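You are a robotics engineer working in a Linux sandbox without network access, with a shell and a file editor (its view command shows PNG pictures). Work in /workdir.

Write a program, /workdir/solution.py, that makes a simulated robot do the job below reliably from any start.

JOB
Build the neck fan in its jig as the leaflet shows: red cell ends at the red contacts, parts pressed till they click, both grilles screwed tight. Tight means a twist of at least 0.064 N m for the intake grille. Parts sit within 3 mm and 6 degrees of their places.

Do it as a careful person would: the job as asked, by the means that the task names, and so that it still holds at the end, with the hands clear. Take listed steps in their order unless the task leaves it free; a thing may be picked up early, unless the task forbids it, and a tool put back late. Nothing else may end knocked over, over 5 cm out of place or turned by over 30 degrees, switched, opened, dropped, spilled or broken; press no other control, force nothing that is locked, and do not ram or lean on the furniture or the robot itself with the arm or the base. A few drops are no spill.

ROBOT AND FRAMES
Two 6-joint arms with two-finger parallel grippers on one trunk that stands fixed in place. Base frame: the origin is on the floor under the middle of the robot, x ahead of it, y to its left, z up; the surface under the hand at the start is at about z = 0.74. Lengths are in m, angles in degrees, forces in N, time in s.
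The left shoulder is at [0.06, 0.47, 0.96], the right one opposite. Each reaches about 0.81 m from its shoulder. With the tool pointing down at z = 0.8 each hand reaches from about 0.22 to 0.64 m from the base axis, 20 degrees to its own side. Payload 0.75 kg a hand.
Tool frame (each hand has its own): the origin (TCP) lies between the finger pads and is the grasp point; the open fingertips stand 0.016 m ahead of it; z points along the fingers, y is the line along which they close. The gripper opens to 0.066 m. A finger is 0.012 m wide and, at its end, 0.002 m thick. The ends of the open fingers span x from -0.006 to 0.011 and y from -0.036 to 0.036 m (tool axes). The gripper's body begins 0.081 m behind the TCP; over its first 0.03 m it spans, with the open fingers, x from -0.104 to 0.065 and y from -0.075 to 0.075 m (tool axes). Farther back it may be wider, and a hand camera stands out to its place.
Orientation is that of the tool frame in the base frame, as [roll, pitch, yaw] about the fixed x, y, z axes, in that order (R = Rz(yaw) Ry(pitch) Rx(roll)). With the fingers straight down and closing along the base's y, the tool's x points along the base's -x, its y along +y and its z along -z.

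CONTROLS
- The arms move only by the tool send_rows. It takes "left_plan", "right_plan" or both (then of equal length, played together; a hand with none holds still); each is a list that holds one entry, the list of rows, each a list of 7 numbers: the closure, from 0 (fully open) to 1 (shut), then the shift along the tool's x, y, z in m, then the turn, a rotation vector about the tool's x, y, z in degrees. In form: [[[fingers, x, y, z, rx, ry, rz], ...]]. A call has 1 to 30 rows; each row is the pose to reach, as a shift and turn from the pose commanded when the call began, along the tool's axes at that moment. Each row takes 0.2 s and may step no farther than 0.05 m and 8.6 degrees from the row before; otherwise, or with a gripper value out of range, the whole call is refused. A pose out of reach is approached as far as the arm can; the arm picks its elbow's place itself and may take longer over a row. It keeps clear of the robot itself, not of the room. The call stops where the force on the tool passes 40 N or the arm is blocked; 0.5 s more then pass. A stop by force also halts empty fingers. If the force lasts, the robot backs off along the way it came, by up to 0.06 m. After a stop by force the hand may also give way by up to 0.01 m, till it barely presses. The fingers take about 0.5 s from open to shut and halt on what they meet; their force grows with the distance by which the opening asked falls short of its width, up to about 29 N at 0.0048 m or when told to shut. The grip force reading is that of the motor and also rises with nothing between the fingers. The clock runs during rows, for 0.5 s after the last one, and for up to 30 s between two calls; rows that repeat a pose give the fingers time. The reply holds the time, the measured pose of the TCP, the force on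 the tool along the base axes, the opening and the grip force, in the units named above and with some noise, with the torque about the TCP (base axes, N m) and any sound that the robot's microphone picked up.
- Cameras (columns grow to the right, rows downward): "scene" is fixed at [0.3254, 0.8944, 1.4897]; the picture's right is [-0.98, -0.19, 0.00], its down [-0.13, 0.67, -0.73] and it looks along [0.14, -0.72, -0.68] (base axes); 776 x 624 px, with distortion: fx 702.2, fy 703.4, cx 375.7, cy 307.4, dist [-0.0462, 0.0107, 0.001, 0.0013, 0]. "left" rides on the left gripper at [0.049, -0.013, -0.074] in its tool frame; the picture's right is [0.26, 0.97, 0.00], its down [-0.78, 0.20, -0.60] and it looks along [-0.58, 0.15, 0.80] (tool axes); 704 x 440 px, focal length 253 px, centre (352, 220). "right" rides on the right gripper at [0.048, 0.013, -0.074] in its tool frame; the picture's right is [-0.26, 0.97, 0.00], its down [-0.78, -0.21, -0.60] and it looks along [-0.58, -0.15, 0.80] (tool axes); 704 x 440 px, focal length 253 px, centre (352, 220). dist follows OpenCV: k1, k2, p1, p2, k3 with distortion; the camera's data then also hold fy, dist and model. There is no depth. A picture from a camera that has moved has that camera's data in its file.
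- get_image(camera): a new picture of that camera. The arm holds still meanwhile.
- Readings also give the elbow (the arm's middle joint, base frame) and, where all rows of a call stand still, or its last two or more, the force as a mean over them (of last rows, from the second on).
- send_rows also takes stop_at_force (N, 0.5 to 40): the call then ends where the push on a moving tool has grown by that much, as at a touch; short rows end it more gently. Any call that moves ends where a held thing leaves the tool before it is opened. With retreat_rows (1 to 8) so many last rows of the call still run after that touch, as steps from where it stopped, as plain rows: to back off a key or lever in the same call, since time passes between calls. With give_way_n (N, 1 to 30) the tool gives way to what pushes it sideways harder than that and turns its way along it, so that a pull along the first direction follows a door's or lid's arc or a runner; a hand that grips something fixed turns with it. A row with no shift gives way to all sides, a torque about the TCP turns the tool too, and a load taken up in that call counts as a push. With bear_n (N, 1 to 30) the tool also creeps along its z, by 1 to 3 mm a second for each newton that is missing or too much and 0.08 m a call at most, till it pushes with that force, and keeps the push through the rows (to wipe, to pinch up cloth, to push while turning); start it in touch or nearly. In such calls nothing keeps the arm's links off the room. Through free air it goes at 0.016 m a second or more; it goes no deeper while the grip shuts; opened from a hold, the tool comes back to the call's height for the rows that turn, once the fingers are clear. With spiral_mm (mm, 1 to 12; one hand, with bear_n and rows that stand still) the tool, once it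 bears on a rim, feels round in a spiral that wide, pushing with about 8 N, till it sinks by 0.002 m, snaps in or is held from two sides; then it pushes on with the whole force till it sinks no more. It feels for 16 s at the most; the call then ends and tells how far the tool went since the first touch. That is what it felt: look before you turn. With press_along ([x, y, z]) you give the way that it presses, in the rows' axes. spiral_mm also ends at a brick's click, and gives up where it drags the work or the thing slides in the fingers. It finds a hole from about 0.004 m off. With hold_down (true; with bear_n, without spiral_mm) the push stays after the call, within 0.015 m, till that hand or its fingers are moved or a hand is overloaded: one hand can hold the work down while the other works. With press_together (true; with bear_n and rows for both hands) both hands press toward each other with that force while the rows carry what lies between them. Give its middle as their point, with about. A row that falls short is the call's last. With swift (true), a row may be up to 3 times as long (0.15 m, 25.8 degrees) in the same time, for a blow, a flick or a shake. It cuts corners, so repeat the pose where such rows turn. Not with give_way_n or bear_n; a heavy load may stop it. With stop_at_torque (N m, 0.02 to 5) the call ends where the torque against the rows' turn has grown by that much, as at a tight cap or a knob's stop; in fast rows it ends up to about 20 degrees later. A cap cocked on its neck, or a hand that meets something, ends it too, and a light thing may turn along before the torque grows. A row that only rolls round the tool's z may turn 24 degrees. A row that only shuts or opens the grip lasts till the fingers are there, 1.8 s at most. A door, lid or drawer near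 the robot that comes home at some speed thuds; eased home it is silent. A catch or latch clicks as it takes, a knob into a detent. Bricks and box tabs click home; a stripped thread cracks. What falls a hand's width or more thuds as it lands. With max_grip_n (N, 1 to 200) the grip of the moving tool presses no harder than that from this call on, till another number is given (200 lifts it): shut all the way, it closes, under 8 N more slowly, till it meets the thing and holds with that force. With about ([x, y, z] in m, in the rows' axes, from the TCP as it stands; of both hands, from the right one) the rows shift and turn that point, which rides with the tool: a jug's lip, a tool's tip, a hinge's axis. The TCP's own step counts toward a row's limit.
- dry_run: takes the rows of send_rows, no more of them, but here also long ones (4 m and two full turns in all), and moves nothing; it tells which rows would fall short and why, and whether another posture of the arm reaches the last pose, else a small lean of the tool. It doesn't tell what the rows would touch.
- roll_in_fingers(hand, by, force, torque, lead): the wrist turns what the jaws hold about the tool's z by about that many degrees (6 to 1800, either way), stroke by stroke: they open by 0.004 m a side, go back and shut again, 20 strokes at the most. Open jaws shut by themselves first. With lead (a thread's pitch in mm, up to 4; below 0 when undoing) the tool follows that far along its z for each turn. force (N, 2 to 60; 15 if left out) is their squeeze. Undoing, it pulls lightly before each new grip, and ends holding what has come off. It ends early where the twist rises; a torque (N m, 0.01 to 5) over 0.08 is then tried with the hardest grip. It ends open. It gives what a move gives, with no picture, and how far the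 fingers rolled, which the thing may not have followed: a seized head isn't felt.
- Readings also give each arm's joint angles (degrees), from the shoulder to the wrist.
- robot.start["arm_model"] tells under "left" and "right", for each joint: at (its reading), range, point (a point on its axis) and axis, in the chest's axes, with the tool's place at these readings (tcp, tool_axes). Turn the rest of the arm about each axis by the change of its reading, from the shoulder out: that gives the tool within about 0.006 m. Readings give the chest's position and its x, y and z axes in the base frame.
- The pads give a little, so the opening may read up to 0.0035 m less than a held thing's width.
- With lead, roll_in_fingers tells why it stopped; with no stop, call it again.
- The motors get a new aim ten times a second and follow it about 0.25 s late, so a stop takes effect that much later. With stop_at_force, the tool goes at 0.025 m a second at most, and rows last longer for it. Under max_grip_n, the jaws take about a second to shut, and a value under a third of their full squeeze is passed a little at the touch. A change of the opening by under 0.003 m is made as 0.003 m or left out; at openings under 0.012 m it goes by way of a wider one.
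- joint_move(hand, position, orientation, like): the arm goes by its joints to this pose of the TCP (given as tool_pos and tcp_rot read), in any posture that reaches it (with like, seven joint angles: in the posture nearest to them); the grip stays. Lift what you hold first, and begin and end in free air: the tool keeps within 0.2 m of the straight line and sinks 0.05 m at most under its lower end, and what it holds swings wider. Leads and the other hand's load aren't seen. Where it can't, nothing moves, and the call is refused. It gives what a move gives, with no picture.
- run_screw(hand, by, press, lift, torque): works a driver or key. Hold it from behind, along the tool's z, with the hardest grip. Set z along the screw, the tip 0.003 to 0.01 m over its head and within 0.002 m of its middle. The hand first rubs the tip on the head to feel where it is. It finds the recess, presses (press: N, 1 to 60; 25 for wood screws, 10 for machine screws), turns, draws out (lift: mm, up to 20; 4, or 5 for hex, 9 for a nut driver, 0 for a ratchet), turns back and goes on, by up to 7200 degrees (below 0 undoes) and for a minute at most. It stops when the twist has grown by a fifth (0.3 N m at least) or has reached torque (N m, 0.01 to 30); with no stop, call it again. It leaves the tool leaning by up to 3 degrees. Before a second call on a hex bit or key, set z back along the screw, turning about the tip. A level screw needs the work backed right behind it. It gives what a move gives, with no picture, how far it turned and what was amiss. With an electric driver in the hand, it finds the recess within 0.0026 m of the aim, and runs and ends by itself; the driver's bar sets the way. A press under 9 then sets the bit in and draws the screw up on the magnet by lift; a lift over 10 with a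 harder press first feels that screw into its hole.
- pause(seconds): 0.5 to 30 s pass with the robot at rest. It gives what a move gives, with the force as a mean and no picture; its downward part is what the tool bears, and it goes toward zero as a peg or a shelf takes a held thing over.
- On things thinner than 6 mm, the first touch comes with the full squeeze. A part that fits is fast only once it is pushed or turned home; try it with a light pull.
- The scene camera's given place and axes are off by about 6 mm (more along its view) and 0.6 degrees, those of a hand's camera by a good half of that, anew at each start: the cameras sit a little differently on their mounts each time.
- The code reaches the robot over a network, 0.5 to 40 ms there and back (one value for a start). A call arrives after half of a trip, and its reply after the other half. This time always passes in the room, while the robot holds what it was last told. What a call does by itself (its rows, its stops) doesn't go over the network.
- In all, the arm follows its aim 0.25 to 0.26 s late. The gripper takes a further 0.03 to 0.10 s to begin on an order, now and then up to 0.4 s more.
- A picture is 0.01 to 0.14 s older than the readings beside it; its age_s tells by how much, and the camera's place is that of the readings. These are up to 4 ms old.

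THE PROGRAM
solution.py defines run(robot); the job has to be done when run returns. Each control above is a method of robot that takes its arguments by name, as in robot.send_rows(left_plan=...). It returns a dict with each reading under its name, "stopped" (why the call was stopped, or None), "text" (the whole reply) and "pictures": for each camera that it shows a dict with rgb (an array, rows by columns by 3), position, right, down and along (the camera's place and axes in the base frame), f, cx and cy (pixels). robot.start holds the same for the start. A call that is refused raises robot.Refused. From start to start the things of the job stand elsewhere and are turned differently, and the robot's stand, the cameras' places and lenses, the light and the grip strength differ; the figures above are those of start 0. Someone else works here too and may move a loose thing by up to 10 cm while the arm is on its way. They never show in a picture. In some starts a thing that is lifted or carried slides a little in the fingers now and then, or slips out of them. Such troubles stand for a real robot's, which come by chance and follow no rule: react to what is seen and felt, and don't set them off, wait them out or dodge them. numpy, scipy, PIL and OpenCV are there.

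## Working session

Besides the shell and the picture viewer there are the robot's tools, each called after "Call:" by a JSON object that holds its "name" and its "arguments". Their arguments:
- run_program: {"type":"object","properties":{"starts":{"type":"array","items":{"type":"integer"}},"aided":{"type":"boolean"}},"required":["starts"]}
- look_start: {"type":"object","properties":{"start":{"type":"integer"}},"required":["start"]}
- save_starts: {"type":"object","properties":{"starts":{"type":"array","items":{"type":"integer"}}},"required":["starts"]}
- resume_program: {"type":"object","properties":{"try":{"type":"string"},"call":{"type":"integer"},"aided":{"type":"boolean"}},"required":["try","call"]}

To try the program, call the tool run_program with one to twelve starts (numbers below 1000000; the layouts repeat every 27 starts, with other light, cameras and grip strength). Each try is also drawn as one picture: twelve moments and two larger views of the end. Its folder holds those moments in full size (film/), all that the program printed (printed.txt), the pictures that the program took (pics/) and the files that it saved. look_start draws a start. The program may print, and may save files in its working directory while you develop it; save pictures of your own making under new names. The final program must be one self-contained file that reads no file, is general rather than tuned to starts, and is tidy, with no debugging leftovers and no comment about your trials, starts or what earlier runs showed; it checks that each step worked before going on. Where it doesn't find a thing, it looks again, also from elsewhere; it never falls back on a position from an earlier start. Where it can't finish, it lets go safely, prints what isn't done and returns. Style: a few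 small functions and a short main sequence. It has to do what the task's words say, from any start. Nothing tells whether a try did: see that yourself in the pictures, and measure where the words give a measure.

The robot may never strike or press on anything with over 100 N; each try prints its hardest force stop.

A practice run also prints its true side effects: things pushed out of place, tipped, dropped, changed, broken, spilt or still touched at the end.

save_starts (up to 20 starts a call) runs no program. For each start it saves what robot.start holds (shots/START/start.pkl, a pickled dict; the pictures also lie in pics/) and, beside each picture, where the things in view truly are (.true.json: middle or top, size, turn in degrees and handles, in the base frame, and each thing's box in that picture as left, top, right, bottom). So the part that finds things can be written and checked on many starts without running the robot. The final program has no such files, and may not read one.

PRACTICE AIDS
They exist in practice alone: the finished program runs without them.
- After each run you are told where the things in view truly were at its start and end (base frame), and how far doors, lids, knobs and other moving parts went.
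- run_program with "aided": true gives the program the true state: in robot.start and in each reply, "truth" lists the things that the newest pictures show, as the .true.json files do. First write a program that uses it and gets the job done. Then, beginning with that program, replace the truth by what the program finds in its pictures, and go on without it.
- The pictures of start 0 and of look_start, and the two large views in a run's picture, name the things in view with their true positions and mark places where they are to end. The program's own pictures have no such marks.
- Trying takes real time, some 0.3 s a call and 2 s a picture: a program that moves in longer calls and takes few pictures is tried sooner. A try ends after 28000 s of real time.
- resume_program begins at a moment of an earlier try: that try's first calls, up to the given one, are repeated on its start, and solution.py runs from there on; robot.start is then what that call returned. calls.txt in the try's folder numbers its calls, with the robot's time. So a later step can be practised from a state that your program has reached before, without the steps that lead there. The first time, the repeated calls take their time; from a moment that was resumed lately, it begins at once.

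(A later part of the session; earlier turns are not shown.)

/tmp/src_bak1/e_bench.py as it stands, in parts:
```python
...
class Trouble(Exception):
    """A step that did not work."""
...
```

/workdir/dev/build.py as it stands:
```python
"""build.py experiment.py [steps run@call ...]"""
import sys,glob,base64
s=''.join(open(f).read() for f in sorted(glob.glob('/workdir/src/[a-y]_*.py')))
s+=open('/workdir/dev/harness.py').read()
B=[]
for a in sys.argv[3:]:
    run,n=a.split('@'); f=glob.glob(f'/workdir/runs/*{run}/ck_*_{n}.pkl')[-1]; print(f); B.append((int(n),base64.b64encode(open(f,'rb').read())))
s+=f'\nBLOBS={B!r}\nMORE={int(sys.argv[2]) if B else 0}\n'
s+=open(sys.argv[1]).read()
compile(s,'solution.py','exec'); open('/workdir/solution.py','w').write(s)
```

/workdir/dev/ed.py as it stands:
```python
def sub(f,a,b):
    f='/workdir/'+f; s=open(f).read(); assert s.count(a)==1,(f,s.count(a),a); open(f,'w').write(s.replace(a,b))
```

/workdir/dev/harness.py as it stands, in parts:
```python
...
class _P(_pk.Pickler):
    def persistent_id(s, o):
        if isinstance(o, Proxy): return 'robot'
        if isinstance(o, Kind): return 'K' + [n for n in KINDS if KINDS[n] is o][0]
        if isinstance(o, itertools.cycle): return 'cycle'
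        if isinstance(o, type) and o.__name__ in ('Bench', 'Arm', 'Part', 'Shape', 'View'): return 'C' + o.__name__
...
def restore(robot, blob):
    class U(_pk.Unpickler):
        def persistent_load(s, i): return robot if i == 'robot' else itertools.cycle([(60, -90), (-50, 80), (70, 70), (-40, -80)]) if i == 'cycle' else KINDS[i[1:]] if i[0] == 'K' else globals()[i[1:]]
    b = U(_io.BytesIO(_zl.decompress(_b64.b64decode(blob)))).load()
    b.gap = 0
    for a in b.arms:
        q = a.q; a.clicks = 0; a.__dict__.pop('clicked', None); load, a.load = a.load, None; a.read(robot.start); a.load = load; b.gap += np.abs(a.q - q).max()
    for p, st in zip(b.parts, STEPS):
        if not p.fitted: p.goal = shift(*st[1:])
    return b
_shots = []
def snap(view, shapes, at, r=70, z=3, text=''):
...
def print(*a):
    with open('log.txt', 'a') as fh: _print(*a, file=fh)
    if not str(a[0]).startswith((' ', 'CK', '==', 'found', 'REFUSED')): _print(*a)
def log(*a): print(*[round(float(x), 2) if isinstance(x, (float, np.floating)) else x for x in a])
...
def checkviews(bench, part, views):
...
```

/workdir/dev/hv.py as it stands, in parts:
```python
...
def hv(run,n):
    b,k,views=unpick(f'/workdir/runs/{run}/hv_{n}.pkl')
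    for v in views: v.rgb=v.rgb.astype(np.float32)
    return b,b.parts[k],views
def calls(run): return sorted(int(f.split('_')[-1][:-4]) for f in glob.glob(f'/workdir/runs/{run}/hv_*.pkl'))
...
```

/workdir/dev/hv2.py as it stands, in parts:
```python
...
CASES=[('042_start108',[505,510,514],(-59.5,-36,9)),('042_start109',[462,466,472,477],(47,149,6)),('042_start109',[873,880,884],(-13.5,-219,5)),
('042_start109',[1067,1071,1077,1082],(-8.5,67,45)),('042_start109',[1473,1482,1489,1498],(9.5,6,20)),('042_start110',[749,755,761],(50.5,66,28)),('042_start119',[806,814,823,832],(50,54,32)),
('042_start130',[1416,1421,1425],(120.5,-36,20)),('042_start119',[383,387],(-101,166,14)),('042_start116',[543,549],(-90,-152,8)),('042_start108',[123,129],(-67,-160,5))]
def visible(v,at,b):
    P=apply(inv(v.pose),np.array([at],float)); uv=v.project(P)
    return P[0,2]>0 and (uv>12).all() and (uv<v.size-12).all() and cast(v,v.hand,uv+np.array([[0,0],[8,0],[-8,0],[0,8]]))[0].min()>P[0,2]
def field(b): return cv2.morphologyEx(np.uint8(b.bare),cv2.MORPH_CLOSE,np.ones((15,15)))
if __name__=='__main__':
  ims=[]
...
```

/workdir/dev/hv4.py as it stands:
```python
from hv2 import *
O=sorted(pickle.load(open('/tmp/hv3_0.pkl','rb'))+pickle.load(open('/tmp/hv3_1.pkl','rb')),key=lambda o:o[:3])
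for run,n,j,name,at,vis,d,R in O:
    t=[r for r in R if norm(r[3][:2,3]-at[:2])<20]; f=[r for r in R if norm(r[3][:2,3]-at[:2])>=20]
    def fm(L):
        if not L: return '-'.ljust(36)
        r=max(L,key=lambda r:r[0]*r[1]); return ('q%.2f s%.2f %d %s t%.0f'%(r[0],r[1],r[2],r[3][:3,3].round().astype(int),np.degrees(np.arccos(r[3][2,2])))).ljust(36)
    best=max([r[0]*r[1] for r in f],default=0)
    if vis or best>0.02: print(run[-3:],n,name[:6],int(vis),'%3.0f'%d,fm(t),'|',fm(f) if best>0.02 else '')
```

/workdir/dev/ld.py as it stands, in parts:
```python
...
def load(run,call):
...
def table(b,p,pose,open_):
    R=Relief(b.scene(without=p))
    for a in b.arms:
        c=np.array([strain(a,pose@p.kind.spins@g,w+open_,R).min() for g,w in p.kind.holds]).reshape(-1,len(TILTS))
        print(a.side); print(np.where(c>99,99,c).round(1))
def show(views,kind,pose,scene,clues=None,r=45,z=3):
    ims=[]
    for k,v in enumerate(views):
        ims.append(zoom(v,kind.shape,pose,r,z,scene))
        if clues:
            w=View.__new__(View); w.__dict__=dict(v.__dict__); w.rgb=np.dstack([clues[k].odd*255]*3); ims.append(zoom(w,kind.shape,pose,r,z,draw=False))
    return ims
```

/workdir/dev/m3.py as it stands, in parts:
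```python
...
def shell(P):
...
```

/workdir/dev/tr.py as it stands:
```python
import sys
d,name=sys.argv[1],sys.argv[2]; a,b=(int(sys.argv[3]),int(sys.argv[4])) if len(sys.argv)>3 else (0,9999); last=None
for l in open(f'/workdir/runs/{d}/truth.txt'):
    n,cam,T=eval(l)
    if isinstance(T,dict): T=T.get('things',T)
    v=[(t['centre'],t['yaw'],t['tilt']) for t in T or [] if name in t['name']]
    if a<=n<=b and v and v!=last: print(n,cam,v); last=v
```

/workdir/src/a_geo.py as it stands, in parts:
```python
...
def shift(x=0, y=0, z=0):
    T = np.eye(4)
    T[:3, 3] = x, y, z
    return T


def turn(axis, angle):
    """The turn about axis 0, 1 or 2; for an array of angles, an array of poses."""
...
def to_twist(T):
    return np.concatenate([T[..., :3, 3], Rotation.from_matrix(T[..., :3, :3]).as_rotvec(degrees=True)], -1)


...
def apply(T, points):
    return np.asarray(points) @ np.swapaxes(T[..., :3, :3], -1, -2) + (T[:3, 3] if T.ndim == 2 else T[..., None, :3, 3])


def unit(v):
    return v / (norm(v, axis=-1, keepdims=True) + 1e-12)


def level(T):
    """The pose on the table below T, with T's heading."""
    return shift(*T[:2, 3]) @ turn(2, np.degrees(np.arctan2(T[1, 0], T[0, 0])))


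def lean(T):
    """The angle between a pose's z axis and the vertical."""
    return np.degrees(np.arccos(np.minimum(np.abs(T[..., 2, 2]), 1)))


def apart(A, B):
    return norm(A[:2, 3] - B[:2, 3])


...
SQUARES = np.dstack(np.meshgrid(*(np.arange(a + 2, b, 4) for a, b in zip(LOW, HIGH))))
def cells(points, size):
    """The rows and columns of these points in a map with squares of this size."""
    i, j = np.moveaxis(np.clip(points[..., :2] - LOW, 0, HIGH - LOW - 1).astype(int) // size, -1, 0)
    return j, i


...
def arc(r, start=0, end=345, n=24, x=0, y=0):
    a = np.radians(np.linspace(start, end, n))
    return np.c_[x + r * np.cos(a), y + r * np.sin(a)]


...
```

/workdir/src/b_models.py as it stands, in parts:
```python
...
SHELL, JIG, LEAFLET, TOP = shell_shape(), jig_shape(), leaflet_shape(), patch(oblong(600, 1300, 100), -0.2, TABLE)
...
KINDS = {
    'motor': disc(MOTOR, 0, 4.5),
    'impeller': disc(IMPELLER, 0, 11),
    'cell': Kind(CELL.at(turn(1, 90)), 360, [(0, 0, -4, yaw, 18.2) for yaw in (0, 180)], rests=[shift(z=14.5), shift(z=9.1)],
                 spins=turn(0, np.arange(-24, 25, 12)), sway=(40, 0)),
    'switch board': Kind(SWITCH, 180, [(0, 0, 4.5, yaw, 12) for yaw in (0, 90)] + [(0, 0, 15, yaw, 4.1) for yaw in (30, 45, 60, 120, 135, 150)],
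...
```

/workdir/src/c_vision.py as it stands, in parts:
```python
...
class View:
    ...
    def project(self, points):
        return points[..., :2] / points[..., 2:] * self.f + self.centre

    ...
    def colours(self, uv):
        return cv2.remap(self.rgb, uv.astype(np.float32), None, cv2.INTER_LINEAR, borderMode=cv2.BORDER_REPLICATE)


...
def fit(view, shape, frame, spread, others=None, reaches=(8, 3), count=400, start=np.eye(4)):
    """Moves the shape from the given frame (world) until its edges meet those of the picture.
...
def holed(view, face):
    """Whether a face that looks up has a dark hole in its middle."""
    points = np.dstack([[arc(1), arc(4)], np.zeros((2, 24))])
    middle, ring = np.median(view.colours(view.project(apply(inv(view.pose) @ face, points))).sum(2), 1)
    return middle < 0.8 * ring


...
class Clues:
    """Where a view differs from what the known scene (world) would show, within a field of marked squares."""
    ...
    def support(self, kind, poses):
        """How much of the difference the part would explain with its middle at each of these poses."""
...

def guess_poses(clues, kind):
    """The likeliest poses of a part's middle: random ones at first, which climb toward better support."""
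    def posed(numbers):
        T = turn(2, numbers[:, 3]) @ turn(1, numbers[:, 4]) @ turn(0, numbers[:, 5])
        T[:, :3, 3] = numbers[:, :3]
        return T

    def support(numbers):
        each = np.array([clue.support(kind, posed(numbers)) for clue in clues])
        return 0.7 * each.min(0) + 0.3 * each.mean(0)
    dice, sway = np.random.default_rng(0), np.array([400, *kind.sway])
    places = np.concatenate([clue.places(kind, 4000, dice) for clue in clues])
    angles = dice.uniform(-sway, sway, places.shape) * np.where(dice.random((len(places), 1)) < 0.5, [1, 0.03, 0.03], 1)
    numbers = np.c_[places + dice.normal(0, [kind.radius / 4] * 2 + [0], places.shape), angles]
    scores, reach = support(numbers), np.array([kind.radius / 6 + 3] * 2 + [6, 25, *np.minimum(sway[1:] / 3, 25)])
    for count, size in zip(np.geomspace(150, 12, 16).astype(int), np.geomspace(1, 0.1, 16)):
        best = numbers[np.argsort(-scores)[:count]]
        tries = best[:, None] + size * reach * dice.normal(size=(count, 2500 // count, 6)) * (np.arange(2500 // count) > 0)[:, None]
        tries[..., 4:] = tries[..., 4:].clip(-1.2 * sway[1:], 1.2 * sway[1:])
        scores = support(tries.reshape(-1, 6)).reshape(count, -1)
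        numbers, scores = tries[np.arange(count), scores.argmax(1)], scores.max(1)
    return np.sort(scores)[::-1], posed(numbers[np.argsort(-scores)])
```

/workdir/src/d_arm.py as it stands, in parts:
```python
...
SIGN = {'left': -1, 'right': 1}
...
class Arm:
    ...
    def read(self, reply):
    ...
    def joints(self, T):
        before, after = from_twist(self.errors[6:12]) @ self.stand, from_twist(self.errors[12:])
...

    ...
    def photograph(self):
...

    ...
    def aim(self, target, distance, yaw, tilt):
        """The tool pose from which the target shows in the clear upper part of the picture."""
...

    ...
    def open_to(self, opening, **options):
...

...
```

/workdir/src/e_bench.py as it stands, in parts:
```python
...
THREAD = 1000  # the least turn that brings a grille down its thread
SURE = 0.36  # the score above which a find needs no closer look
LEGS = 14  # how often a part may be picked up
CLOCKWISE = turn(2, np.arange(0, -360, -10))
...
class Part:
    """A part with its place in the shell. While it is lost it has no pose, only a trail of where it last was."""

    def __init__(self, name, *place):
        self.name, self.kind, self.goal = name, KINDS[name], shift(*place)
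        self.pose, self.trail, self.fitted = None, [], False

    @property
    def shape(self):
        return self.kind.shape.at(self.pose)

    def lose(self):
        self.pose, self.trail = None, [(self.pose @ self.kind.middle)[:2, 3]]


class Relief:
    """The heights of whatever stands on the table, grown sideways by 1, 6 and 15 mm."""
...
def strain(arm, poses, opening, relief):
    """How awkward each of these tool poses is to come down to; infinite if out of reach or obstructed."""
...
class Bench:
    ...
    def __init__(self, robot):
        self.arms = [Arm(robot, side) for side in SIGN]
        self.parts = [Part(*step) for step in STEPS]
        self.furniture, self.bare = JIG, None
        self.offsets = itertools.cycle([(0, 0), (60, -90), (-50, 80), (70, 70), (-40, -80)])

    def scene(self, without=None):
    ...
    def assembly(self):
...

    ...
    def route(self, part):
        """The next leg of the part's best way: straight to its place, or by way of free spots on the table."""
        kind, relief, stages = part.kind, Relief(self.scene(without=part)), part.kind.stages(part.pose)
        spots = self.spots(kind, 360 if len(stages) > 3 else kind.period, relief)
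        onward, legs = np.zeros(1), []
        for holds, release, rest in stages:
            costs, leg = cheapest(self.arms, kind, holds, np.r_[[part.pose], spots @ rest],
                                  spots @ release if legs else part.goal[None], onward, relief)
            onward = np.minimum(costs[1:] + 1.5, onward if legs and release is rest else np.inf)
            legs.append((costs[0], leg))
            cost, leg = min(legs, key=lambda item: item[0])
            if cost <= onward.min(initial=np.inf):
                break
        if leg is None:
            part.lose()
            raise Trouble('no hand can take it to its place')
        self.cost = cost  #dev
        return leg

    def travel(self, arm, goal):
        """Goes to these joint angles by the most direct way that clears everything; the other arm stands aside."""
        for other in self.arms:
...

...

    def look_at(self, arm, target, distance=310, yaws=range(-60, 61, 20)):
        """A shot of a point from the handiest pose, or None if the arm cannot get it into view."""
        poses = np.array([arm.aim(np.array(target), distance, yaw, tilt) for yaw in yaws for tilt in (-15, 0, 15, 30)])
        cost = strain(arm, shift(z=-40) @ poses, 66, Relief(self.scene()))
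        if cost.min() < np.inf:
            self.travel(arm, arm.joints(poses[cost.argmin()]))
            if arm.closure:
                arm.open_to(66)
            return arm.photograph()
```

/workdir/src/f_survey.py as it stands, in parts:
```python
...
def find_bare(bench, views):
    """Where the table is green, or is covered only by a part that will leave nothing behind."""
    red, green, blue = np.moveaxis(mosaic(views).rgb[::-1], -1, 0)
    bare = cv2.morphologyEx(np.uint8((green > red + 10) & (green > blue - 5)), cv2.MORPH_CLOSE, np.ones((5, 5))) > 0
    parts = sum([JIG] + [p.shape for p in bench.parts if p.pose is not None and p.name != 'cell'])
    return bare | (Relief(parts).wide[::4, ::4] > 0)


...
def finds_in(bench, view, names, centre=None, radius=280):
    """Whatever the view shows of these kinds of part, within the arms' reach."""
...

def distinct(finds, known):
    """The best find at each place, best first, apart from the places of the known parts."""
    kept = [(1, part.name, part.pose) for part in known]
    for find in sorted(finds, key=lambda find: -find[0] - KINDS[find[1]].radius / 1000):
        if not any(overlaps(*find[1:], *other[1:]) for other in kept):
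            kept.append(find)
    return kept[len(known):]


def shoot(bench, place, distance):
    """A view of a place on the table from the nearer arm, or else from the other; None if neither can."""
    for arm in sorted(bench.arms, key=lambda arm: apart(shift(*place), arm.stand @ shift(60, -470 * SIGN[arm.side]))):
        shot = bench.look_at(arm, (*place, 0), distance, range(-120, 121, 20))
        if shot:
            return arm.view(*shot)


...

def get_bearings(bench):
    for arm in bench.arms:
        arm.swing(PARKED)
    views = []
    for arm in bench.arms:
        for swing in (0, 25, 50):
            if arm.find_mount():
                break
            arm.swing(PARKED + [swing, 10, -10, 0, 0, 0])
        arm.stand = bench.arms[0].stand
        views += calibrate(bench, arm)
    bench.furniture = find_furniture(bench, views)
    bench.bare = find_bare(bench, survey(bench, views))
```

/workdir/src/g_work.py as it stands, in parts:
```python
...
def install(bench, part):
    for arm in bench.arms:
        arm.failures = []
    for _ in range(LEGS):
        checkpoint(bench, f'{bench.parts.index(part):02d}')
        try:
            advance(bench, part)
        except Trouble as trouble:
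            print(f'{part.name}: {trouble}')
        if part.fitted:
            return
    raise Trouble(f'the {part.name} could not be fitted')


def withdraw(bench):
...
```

View /workdir/v/a.png

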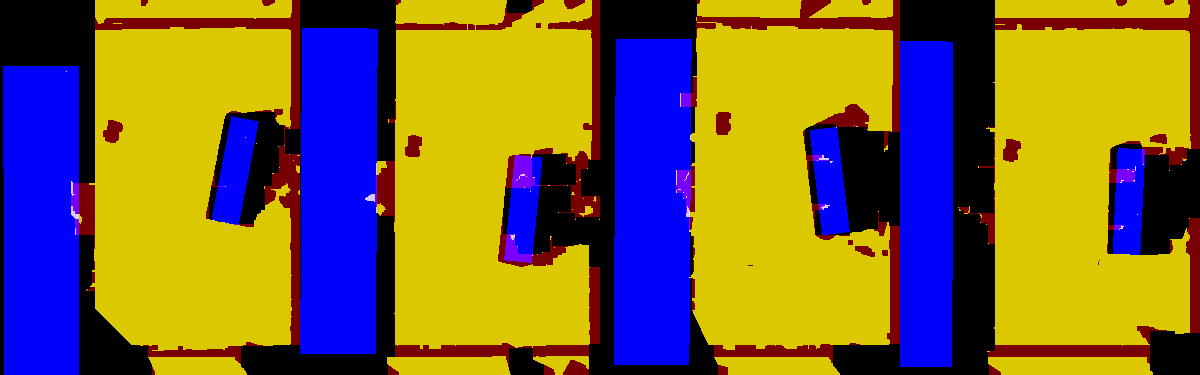

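```bash
cd /workdir/dev; python - <<'E'
from ed import sub
c='src/c_vision.py'
sub(c,'''    """The likeliest poses of a part's middle: random ones at first, which climb toward better support."""''',
'''    """The likeliest poses of a part's middle at several places: random ones at first, which climb toward better support."""''')
sub(c,'''    for count, size in zip(np.geomspace(150, 12, 16).astype(int), np.geomspace(1, 0.1, 16)):
        best = numbers[np.argsort(-scores)[:count]]
''','''    for count, size in zip(np.geomspace(200, 16, 16).astype(int), np.geomspace(1, 0.1, 16)):
        best = numbers[np.argsort(-scores)[:2500]]
        rivals = np.tril(norm(best[:, None, :2] - best[:, :2], axis=2) < kind.radius + 25, -1).sum(1)
        best = best[np.argsort(rivals > count / 5, kind='stable')[:count]]
''')
sub(c,"    return np.sort(scores)[::-1], posed(numbers[np.argsort(-scores)])","    return posed(numbers)")
E
cat > hv3.py <<'E'
from hv2 import *
def weigh(bench,part,views,field):
    kind,scene=part.kind,bench.scene()
    clues,shape,finds=[Clues(v,scene+TOP,field) for v in views],kind.shape.at(inv(kind.middle)),[]
    G=[(0,p) for p in guess_poses(clues,kind)]+[(1,f[2]@kind.middle) for f in finds_in(bench,views[0],[part.name])]
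    for src,pose in G:
        Q=[]
        for v in views*2:
            pose,q,_=fit(v,shape,pose,[1.5,1.5,1.5,4,4,4],scene,(6,3),200); Q.append(q)
        s=np.array([c.support(kind,pose[None])[0] for c in clues])
        finds.append((np.mean(Q),0.7*s.min()+0.3*s.mean(),src,pose))
    return finds
def getfield(b):
    lab=cv2.connectedComponents(cv2.morphologyEx(np.uint8(b.bare),cv2.MORPH_OPEN,np.ones((5,5))))[1]
    top=np.uint8(lab==lab[cells(np.zeros(2),4)])
    return cv2.erode(cv2.morphologyEx(top,cv2.MORPH_CLOSE,np.ones((21,21))),np.ones((3,3)))>0
if __name__=='__main__':
  out=[]
  J=[]
  for run,ns,at in CASES:
    al=calls(run); k=al.index(ns[0])
    for n in sorted(set(ns+al[k:k+7])):
        J.append((run,n,at,ns[0]))
  for run,n,at,n0 in J[int(sys.argv[1])::2]:
        b,p,V=hv(run,n)
        if hv(run,n0)[1].name!=p.name or (run[-3:]=='109' and n0==873 and n>900): continue
        F=getfield(b)
        for j,v in enumerate(V[:2]):
            vis=visible(v,at,b)
            if not vis and j: continue
            R=weigh(b,p,[v],F); out.append((run,n,j,p.name,at,vis,norm(v.pose[:3,3]-at),R))
  pickle.dump(out,open(f'/tmp/hv3_{sys.argv[1]}.pkl','wb'))
E
export OMP_NUM_THREADS=1 OPENBLAS_NUM_THREADS=1; python hv3.py 0 > /tmp/o0 2>&1 & time python hv3.py 1; wait; cat /tmp/o0; python hv4.py
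```

```text
108 123 motor 1 285 q0.91 s0.48 0 [ -65 -163    1] t1    | q0.73 s0.17 0 [ 204 -264   14] t151 
108 123 motor 1 322 q0.81 s0.37 0 [ -66 -158    0] t1    | q0.64 s0.20 0 [-61 -30   6] t81     
108 129 motor 1 181 q0.90 s0.55 0 [ -68 -162    3] t0    | q0.89 s0.05 1 [ -35 -279    4] t0   
108 129 motor 1 183 q0.87 s0.51 0 [ -67 -159    2] t1    | q0.47 s0.29 0 [-62 -31   8] t94     
108 505 switch 1 484 q0.74 s0.16 0 [-61 -36   9] t89      | q0.82 s0.05 0 [ 309 -209   10] t135 
108 510 switch 0 290 q0.00 s0.00 0 [-60 -34  12] t57      | q0.65 s0.07 0 [209 321  15] t124    
108 510 switch 1 243 q0.81 s0.13 0 [-58 -36   4] t88      | 
108 514 switch 0 296 -                                    | q0.67 s0.05 0 [146  58  12] t49     
108 524 switch 1 237 q0.58 s0.10 0 [-58 -36   8] t52      | q0.71 s0.06 0 [ 210 -261   18] t33  
108 524 switch 1 406 q0.71 s0.24 0 [-59 -32   6] t87      | 
108 531 switch 0 222 -                                    | q0.46 s0.06 0 [148  61  11] t71     
108 537 switch 0 410 -                                    | q0.46 s0.05 0 [ 98 220  23] t55     
109 462 switch 1 276 q0.65 s0.14 0 [ 42 137   5] t107     | 
109 462 switch 1 257 q0.69 s0.20 1 [ 41 137   6] t108     | q0.36 s0.11 0 [ 260 -315    1] t28  
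109 466 switch 1 164 q0.59 s0.19 0 [ 42 136   5] t105     | q0.23 s0.11 0 [ 195 -410    8] t150 
109 466 switch 1 171 q0.63 s0.35 0 [ 42 138   1] t99      | q0.22 s0.18 0 [46 83 23] t22        
109 472 switch 1 285 q0.70 s0.23 0 [ 43 137   4] t107     | q0.37 s0.12 0 [113 209  23] t114    
109 472 switch 1 411 q0.77 s0.27 0 [ 43 140   3] t96      | q0.59 s0.06 0 [ 129 -250   11] t44  
109 477 switch 1 173 q0.52 s0.17 0 [ 38 139  11] t102     | q0.48 s0.08 0 [ 253 -570   12] t16  
109 477 switch 1 172 q0.62 s0.33 0 [ 41 138   3] t99      | q0.41 s0.15 0 [45 83 21] t21        
109 482 switch 0 205 q0.62 s0.08 0 [ 42 137   0] t108     | q0.24 s0.09 0 [119 213  21] t35     
109 873 grille 0 251 -                                    | q0.28 s0.18 0 [-99 146   4] t20     
109 873 grille 1 241 q0.85 s0.52 0 [ -14 -216    0] t3    | q0.80 s0.16 0 [  36 -298    6] t4   
109 880 grille 1 445 q0.83 s0.32 0 [ -12 -226    0] t1    | q0.57 s0.08 0 [  4 -73  21] t48     
109 880 grille 1 271 q0.83 s0.56 0 [ -13 -218    2] t0    | q0.74 s0.09 1 [  38 -298    3] t1   
109 884 grille 1 165 q0.80 s0.50 1 [ -14 -218    4] t2    | q0.74 s0.09 1 [  38 -299    4] t2   
109 1067 grille 0 236 q0.85 s0.12 0 [-6 65 41] t17         | q0.54 s0.04 0 [ 258 -315    4] t66  
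109 1067 grille 1 193 q0.75 s0.38 0 [-9 66 46] t13         | q0.52 s0.07 0 [  8 -67  24] t35     
109 1071 grille 1 149 q0.74 s0.35 0 [-7 63 41] t15         | q0.39 s0.07 0 [ 249 -299   16] t113 
109 1077 grille 1 234 q0.84 s0.34 0 [-9 66 46] t168        | q0.65 s0.05 0 [  2 -72  19] t53     
109 1077 grille 1 309 q0.91 s0.24 0 [-9 66 46] t12         | q0.75 s0.08 1 [  38 -298    4] t2   
109 1082 grille 1 151 q0.81 s0.43 0 [-9 66 45] t13         | 
109 1088 grille 0 191 q0.37 s0.06 0 [-5 68 52] t132        | q0.36 s0.06 0 [ -2 -70  20] t71     
109 1088 grille 1 289 q0.86 s0.18 0 [-9 66 45] t12         | q0.64 s0.14 0 [-13 135   4] t12     
109 1096 grille 1 321 q0.44 s0.25 0 [-7 67 40] t23         | q0.55 s0.08 0 [  0 -72  27] t71     
109 1473 grille 1 284 q0.91 s0.30 0 [10  4 18] t1          | q0.47 s0.06 0 [  3 -72  20] t132    
109 1473 grille 1 296 q0.91 s0.34 0 [12  9 14] t2          | 
109 1482 grille 1 164 q0.77 s0.12 0 [11  5 19] t1          | q0.65 s0.05 0 [-48  56  12] t55     
109 1482 grille 1 155 q0.89 s0.29 0 [ 8  5 19] t2          | q0.27 s0.31 0 [-100  140    3] t13  
109 1489 grille 1 241 q0.88 s0.25 0 [ 8  4 19] t1          | q0.49 s0.06 0 [ -2 -74  20] t128    
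109 1489 grille 1 259 q0.86 s0.29 0 [ 8  7 18] t1          | 
109 1498 grille 1 165 q0.64 s0.12 0 [19 -1 11] t4          | q0.73 s0.06 0 [-46  45   9] t55     
109 1498 grille 1 155 q0.89 s0.28 0 [ 8  5 19] t2          | q0.26 s0.34 0 [-101  143    0] t15  
109 1505 grille 1 314 q0.92 s0.23 0 [12  8 16] t1          | 
109 1509 grille 1 287 q0.90 s0.20 0 [ 8  7 18] t1          | q0.45 s0.09 0 [ -6 -79  47] t79     
109 1514 grille 0 414 -                                    | q0.17 s0.24 0 [-104  157   14] t55  
109 1514 grille 1 312 q0.91 s0.26 0 [11  3 17] t1          | q0.67 s0.04 0 [ 278 -328    7] t110 
110 749 socket 1 221 q0.79 s0.07 0 [49 64 33] t8          | 
110 755 socket 1 281 q0.74 s0.08 0 [62 66 26] t20         | q0.55 s0.08 0 [86 64 20] t8         
110 755 socket 1 343 q0.78 s0.04 0 [55 71 23] t3          | 
110 761 socket 1 222 q0.74 s0.08 0 [50 68 41] t13         | 
110 765 socket 1 360 q0.89 s0.02 0 [52 67 27] t2          | 
110 774 socket 0 382 q0.00 s0.00 0 [52 79  7] t24         | q0.87 s0.05 1 [ 88 352   8] t1      
110 774 socket 1 300 q0.89 s0.15 0 [55 63 23] t3          | q0.60 s0.04 0 [ 73 320  23] t48     
110 778 socket 1 234 q0.81 s0.09 0 [54 64 27] t2          | 
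116 543 charge 1 270 q0.85 s0.47 0 [ -91 -155    5] t0    | 
116 543 charge 1 284 q0.86 s0.39 1 [ -91 -152    7] t1    | q0.24 s0.09 0 [ 64 -74  13] t49     
116 549 charge 1 164 q0.84 s0.40 1 [ -90 -154    6] t0    | q0.71 s0.04 0 [  5 -86  17] t8      
116 549 charge 1 166 q0.83 s0.39 0 [ -90 -152    5] t1    | 
119 383 cell 1 258 q0.75 s0.39 0 [-102  162    3] t3    | 
119 383 cell 1 246 q0.86 s0.52 0 [-101  167   11] t5    | 
119 387 cell 1 156 q0.81 s0.53 1 [-102  166   15] t3    | 
119 806 socket 1 214 q0.81 s0.26 0 [52 54 30] t14         | q0.47 s0.14 0 [26 47 29] t49        
119 814 socket 1 140 q0.80 s0.21 0 [50 55 31] t17         | 
119 823 socket 1 279 q0.74 s0.23 0 [51 54 31] t17         | 
119 832 socket 1 201 q0.53 s0.20 0 [51 52 23] t17         | q0.47 s0.16 0 [74 52 21] t18        
119 836 socket 1 349 q0.74 s0.06 0 [44 65 22] t32         | 
119 840 socket 0 334 q0.66 s0.06 0 [50 55 30] t17         | q0.68 s0.05 0 [45 91 28] t20        
119 845 socket 1 300 q0.68 s0.25 0 [48 58 30] t8          | 
130 1439 button 1 391 q0.83 s0.62 0 [126 -40  16] t17      | 
real	2m12.739s
user	2m5.310s
sys	0m5.132s
```

```bash
cd /workdir/dev; python - <<'E'
from ed import sub
c='src/c_vision.py'
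sub(c,'''def guess_poses(clues, kind):''','''def support(clues, kind, poses):
    each = np.array([clue.support(kind, poses) for clue in clues])
    return 0.7 * each.min(0) + 0.3 * each.mean(0)


def guess_poses(clues, kind):''')
sub(c,'''        return T

    def support(numbers):
        each = np.array([clue.support(kind, posed(numbers)) for clue in clues])
        return 0.7 * each.min(0) + 0.3 * each.mean(0)
''','''        return T
''')
sub(c,"scores, reach = support(numbers), np.array([kind.radius / 6 + 3] * 2 + [6, 25, *np.minimum(sway[1:] / 3, 25)])","scores = support(clues, kind, posed(numbers))\n    reach = np.array([kind.radius / 6 + 3] * 2 + [6, 25, *np.minimum(sway[1:] / 3, 25)])")
sub(c,"scores = support(tries.reshape(-1, 6)).reshape(count, -1)","scores = support(clues, kind, posed(tries.reshape(-1, 6))).reshape(count, -1)")
sub(c,"        return points[..., :2] / points[..., 2:] * self.f + self.centre","        return points[..., :2] / np.maximum(points[..., 2:], 0.1) * self.f + self.centre")
e='src/e_bench.py'
s=open('/workdir/'+e).read(); a=s.index('    def look_at')
s=s[:a]+'''    def look_at(self, arm, target, distance=310, yaws=range(-60, 61, 20), unlike=()):
        """A shot of a point from the handiest pose unlike those of the given views, or None if there is no such pose."""
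        poses = np.array([arm.aim(np.array(target), distance, yaw, tilt) for yaw in yaws for tilt in (-15, 0, 15, 30, 45)])
        cost = strain(arm, shift(z=-40) @ poses, 66, Relief(self.scene()))
        for view in unlike:
            cost += 10 * np.maximum(0.7 - norm(unit((poses @ arm.mount)[:, :3, 3] - target) - unit(view.pose[:3, 3] - target), axis=1), 0)
        if cost.min() < np.inf:
            self.travel(arm, arm.joints(poses[cost.argmin()]))
            if arm.closure:
                arm.open_to(66)
            return arm.photograph()
'''
open('/workdir/'+e,'w').write(s)
sub(e,'''    """A part with its place in the shell. While it is lost it has no pose, only a trail of where it last was."""
''','''    """A part with its place in the shell.

    While it is lost it has no pose, only a trail of where it last was. Decoys are poses at which it was wrongly seen.
    """
''')
sub(e,"self.pose, self.trail, self.fitted = None, [], False","self.pose, self.trail, self.decoys, self.searches, self.fitted = None, [], [], 0, False")
sub(e,"        self.offsets = itertools.cycle([(0, 0), (60, -90), (-50, 80), (70, 70), (-40, -80)])\n","")
f='src/f_survey.py'
s=open('/workdir/'+f).read()
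a=s.index('def shoot'); b=s.index('def get_bearings')
s=s[:a]+'''def shoot(bench, place, distance, unlike=()):
    """A list with one view of a place from about this distance, by the nearer arm if it can; empty if neither can."""
    arms = sorted(bench.arms, key=lambda arm: apart(shift(*place), arm.stand @ shift(60, -470 * SIGN[arm.side])))
    for more, arm in itertools.product((0, 70, 140), arms):
        shot = bench.look_at(arm, (*place, 0), distance + more, range(-120, 121, 20), unlike)
        if shot:
            view = arm.view(*shot)
            frame, quality, _ = fit(view, JIG + bench.assembly(), np.eye(4), [2.5, 2.5, 2, 0.5, 0.5, 0.6], None, (10, 4, 3), 900)
            view.pose = inv(frame) @ view.pose if quality > 0.6 else view.pose
            return [view]
    return []


def survey(bench, views):
    """Adds views of the whole table to the given ones, and gives a pose to each part that they show."""
    for arm in bench.arms[::-1]:
        for x, y in ((-140, 110), (0, 220), (170, 230), (200, 420), (40, 420), (-120, 380)):
            shot = bench.look_at(arm, (x, -y * SIGN[arm.side], 0))
            views += [arm.view(*shot)] if shot else []
    finds = [find for view in views for find in finds_in(bench, view, KINDS)]
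    for name in KINDS:
        parts = [part for part in bench.parts if part.name == name]
        for score, _, pose in distinct(finds, name)[:len(parts) + 5]:
            if score < SURE and sum(find[0] > SURE for find in distinct(finds, name)) < len(parts):
                finds += [find for view in shoot(bench, pose[:2, 3], 190) for find in finds_in(bench, view, [name], pose[:2, 3], 120)]
        poses = [pose for score, _, pose in distinct(finds, name) if score > 0.2][:len(parts)]
        for part, pose in zip(parts, sorted(poses, key=lambda pose: -pose[1, 3])):
            part.pose = pose
            log('found', name, to_twist(pose)[[0, 1, 2, 5]], [round(f[0], 2) for f in finds if f[2] is pose])


def make_out(bench, part, views, field):
    """The score and the middle's pose of whatever in these views is most like the part, however it lies."""
    kind, scene = part.kind, bench.scene()
    clues, shape, finds = [Clues(view, scene + TOP, field) for view in views], kind.shape.at(inv(kind.middle)), []
    twins = [other.pose @ kind.middle for other in bench.parts if other.kind is kind and other.pose is not None]
    for pose in [*guess_poses(clues, kind), *(find[2] @ kind.middle for find in finds_in(bench, views[0], [part.name]))]:
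        qualities = []
        for view in views * 2:
            pose, quality, _ = fit(view, shape, pose, [1.5, 1.5, 1.5, 4, 4, 4], scene, (6, 3), 200)
            qualities.append(quality)
        doubts = (pose[2, 2] < -0.7) + sum(apart(pose, other) < 15 for other in part.decoys + twins * 5)
        finds.append((np.mean(qualities) ** 2 * support(clues, kind, pose[None])[0] * 0.6 ** doubts, pose))
    return max(finds, key=lambda find: find[0])


def examine(bench, part, spot, field):
    """Looks closely at a spot from two sides; returns the score and the pose of the part if it is there."""
    views = shoot(bench, spot, 180)
    views += shoot(bench, spot, 180, views)
    if not views:
        return 0, None
    checkviews(bench, part, views)  #dev
    score, pose = make_out(bench, part, views, field & (norm(SQUARES - spot, axis=2) < part.kind.radius + 50))
    if part.name in ('grille', 'button') and lean(pose) < 30:
        pose = pose if pose[2, 2] > 0 else pose @ turn(0, 180)
        pose = pose @ turn(0, 180 * all(holed(view, pose @ part.kind.middle) for view in views))
    pose = pose @ inv(part.kind.middle)
    flat = level(pose) @ part.kind.rests[-1]
    log('  closer', score, to_twist(pose))
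    snap(views[0], [part.kind.shape.at(pose)], (pose @ part.kind.middle)[:3, 3], text=f'closer {score:.2f}')
    return score, flat if pose[2, 2] > 0.97 and abs(pose[2, 3] - flat[2, 3]) < 4 else pose


def hunt(bench, part):
    """Yields (score, pose) for each thing that is like a lost part: first where it last was, then all over the table."""
    trail = np.linspace(part.trail[0], part.trail[-1], int(norm(part.trail[0] - part.trail[-1]) / 150 + 1.5)) if part.trail else []
    grid = np.array([(x, y) for y in (0, -220, 220, -420, 420) for x in (-70, 140)]) + 25 * part.searches * (-1) ** part.searches
    field = cv2.erode(cv2.morphologyEx(np.uint8(bench.bare), cv2.MORPH_CLOSE, np.ones((21, 21))), np.ones((3, 3))) > 0
    for place in [*trail, *sorted(grid, key=lambda place: norm(place - trail[0]) if part.trail else 0)]:
        views = shoot(bench, place, 270)
        checkviews(bench, part, views)  #dev
        for _ in range(2 * len(views)):
            score, pose = make_out(bench, part, views, field)
            log('  hunt', place, score, to_twist(pose))
            if score < FAINT:
                break
            yield examine(bench, part, pose[:2, 3], field)
            field &= norm(SQUARES - pose[:2, 3], axis=2) > 25


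def relocate(bench, part):
    """Gives a lost part the pose of the first clear find, or else that of the best faint one."""
    best, pose = FAINT, None
    for score, found in hunt(bench, part):
        if score > best:
            best, pose = score, found
        if best > CLEAR:
            break
    part.pose, part.searches = pose, part.searches + (best <= CLEAR)
    if pose is None:
        raise Trouble('it was not found')


'''+s[b:]
open('/workdir/'+f,'w').write(s)
sub(f,'''def distinct(finds, known):
    """The best find at each place, best first, apart from the places of the known parts."""
    kept = [(1, part.name, part.pose) for part in known]
''','''def distinct(finds, name):
    """The finds of this name that are the best of all at their places, the best first."""
    kept = []
''')
sub(f,"    return kept[len(known):]","    return [find for find in kept if find[1] == name]")
sub(f,"    bench.bare = find_bare(bench, survey(bench, views))","    survey(bench, views)\n    bench.bare = find_bare(bench, views)")
sub(f,'''    return bare | (Relief(parts).wide[::4, ::4] > 0)''','''    bare = cv2.morphologyEx(np.uint8(bare | (Relief(parts).wide[::4, ::4] > 0)), cv2.MORPH_OPEN, np.ones((5, 5)))
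    regions = cv2.connectedComponents(bare)[1]
    return regions == regions[cells(np.zeros(2), 4)]''')
sub(e,"SURE = 0.36  # the score above which a find needs no closer look\n","SURE = 0.36  # the score above which a find of the survey needs no closer look\nFAINT, CLEAR = 0.03, 0.075  # the scores above which a lost part may be there, and is\n")
g='src/g_work.py'
sub(g,'''        part.lose()
        raise Trouble('it is not where it was')''','''        part.decoys.append(part.pose @ part.kind.middle)
        part.lose()
        raise Trouble('it is not where it was')''')
sub(g,'''        if part.fitted:
            return
    raise''','''        if part.fitted:
            return
        if part.searches > 3:
            break
    raise''')
E
sed -i "s/if isinstance(o, itertools.cycle): return 'cycle'/pass/" harness.py
python - <<'E'
from ed import sub
sub('dev/harness.py',"        if not p.fitted: p.goal = shift(*st[1:])","        if not p.fitted: p.goal = shift(*st[1:])\n        p.__dict__.setdefault('decoys', []); p.__dict__.setdefault('searches', 0)")
E
grep -n "known\|offsets\|Relief.LOW" ../src/*.py
```

```text
../src/c_vision.py:94:    spread holds the doubt in each of the frame's six freedoms; a seventh unknown is how far bright
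../src/c_vision.py:236:    """Where a view differs from what the known scene (world) would show, within a field of marked squares."""
../src/d_arm.py:78:        """The errors are six joint offsets, a twist of the arm's stand and a twist of its hand."""
../src/e_bench.py:83:    """All that is known of the work place. Bare marks the free table top, in squares of 4 mm."""
```

```bash
cd /workdir; grep -A6 "CK 07 528" runs/042_start116/log.txt | cut -c1-200; python dev/tr.py 042_start116 "charge" | head -5; cd dev; cat > hv5.py <<'E'
from hv2 import *
from hv3 import getfield
for run,n,at in (('042_start109',884,(-13.5,-219)),('042_start109',880,(-13.5,-219)),('042_start109',1082,(-8.5,67)),('042_start109',1482,(9.5,6)),('042_start109',1489,(9.5,6)),('042_start130',1439,(120.5,-36)),('042_start109',477,(42,138)),('042_start119',814,(50,54))):
    b,p,V=hv(run,n); p.decoys=[]; V=[v for v in V if visible(v,(*at,15),b)]
    t=time.time(); s,pose=make_out(b,p,V,getfield(b)&(norm(SQUARES-at,axis=2)<p.kind.radius+50))
    up=pose if pose[2,2]>0 else pose@turn(0,180); R=[]
    for v in V:
        points = np.dstack([[arc(1), arc(4)], np.zeros((2, 24))])
        m,r=np.median(v.colours(v.project(apply(inv(v.pose) @ up@p.kind.middle, points))).sum(2), 1); R.append(round(float(m/r),2))
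    print(run,n,p.name,len(V),'%.2f'%s,pose[:3,3],'tilt %.0f'%np.degrees(np.arccos(pose[2,2])),R,'%.0fs'%(time.time()-t))
E
python hv5.py
```

```text
CK 07 528
== charge board left to [216. 432.] from [ -89.86 -156.58   -0.2 ] lean 15.87 16.0 width 9.2 t 779.9 cost 2.48 tilts [0.13 0.  ]
  sight 0.32 0.43 [-0.5   2.82 -0.37  0.38  0.53 -0.91]
    snap 36
charge board: it is not where it was
CK 07 531
  hunt [ -89.88 -156.59] 0.31 [ -91.14 -152.06   -1.22    1.57   -0.17  -54.83]
22 right [([0.228, -0.033, 0.748], 35.0, 0)]
575 right [([0.297, -0.04, 0.806], 1.0, 1)]
591 left [([0.298, -0.032, 0.748], 0.0, 0)]
613 left [([0.434, 0.19, 0.812], 89.0, 3)]
620 left [([0.437, 0.186, 0.776], 89.0, 1)]
042_start109 884 grille 1 0.34 [ -13.95 -217.58    4.38] tilt 2 [1.01] 4s
042_start109 880 grille 2 0.20 [ -13.59 -217.64    3.53] tilt 1 [1.05, 0.99] 6s
042_start109 1082 grille 1 0.25 [-8.59 66.36 45.21] tilt 12 [0.21] 3s
042_start109 1482 grille 2 0.10 [ 8.42  5.29 19.47] tilt 2 [0.49, 0.2] 6s
042_start109 1489 grille 2 0.20 [ 8.51  5.35 19.55] tilt 0 [0.24, 0.18] 5s
042_start130 1439 button 1 0.42 [125.25 -39.77  16.68] tilt 21 [0.62] 3s
042_start109 477 switch board 1 0.14 [ 41.51 137.95   2.49] tilt 99 [0.95] 4s
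042_start119 814 socket cover 1 0.18 [49.87 55.32 31.05] tilt 17 [1.0] 3s
```

```bash
cd /workdir/dev; python build.py empty.py && python - <<'E'
from ld import *
b=load('042_start108',67); t=time.time(); l=b.route(b.parts[0]); print(l.final,b.cost,time.time()-t)
E
cp -r /workdir/src /tmp/src_bak4
```

```text
False 1.7889519561102725 3.36811900138855
```

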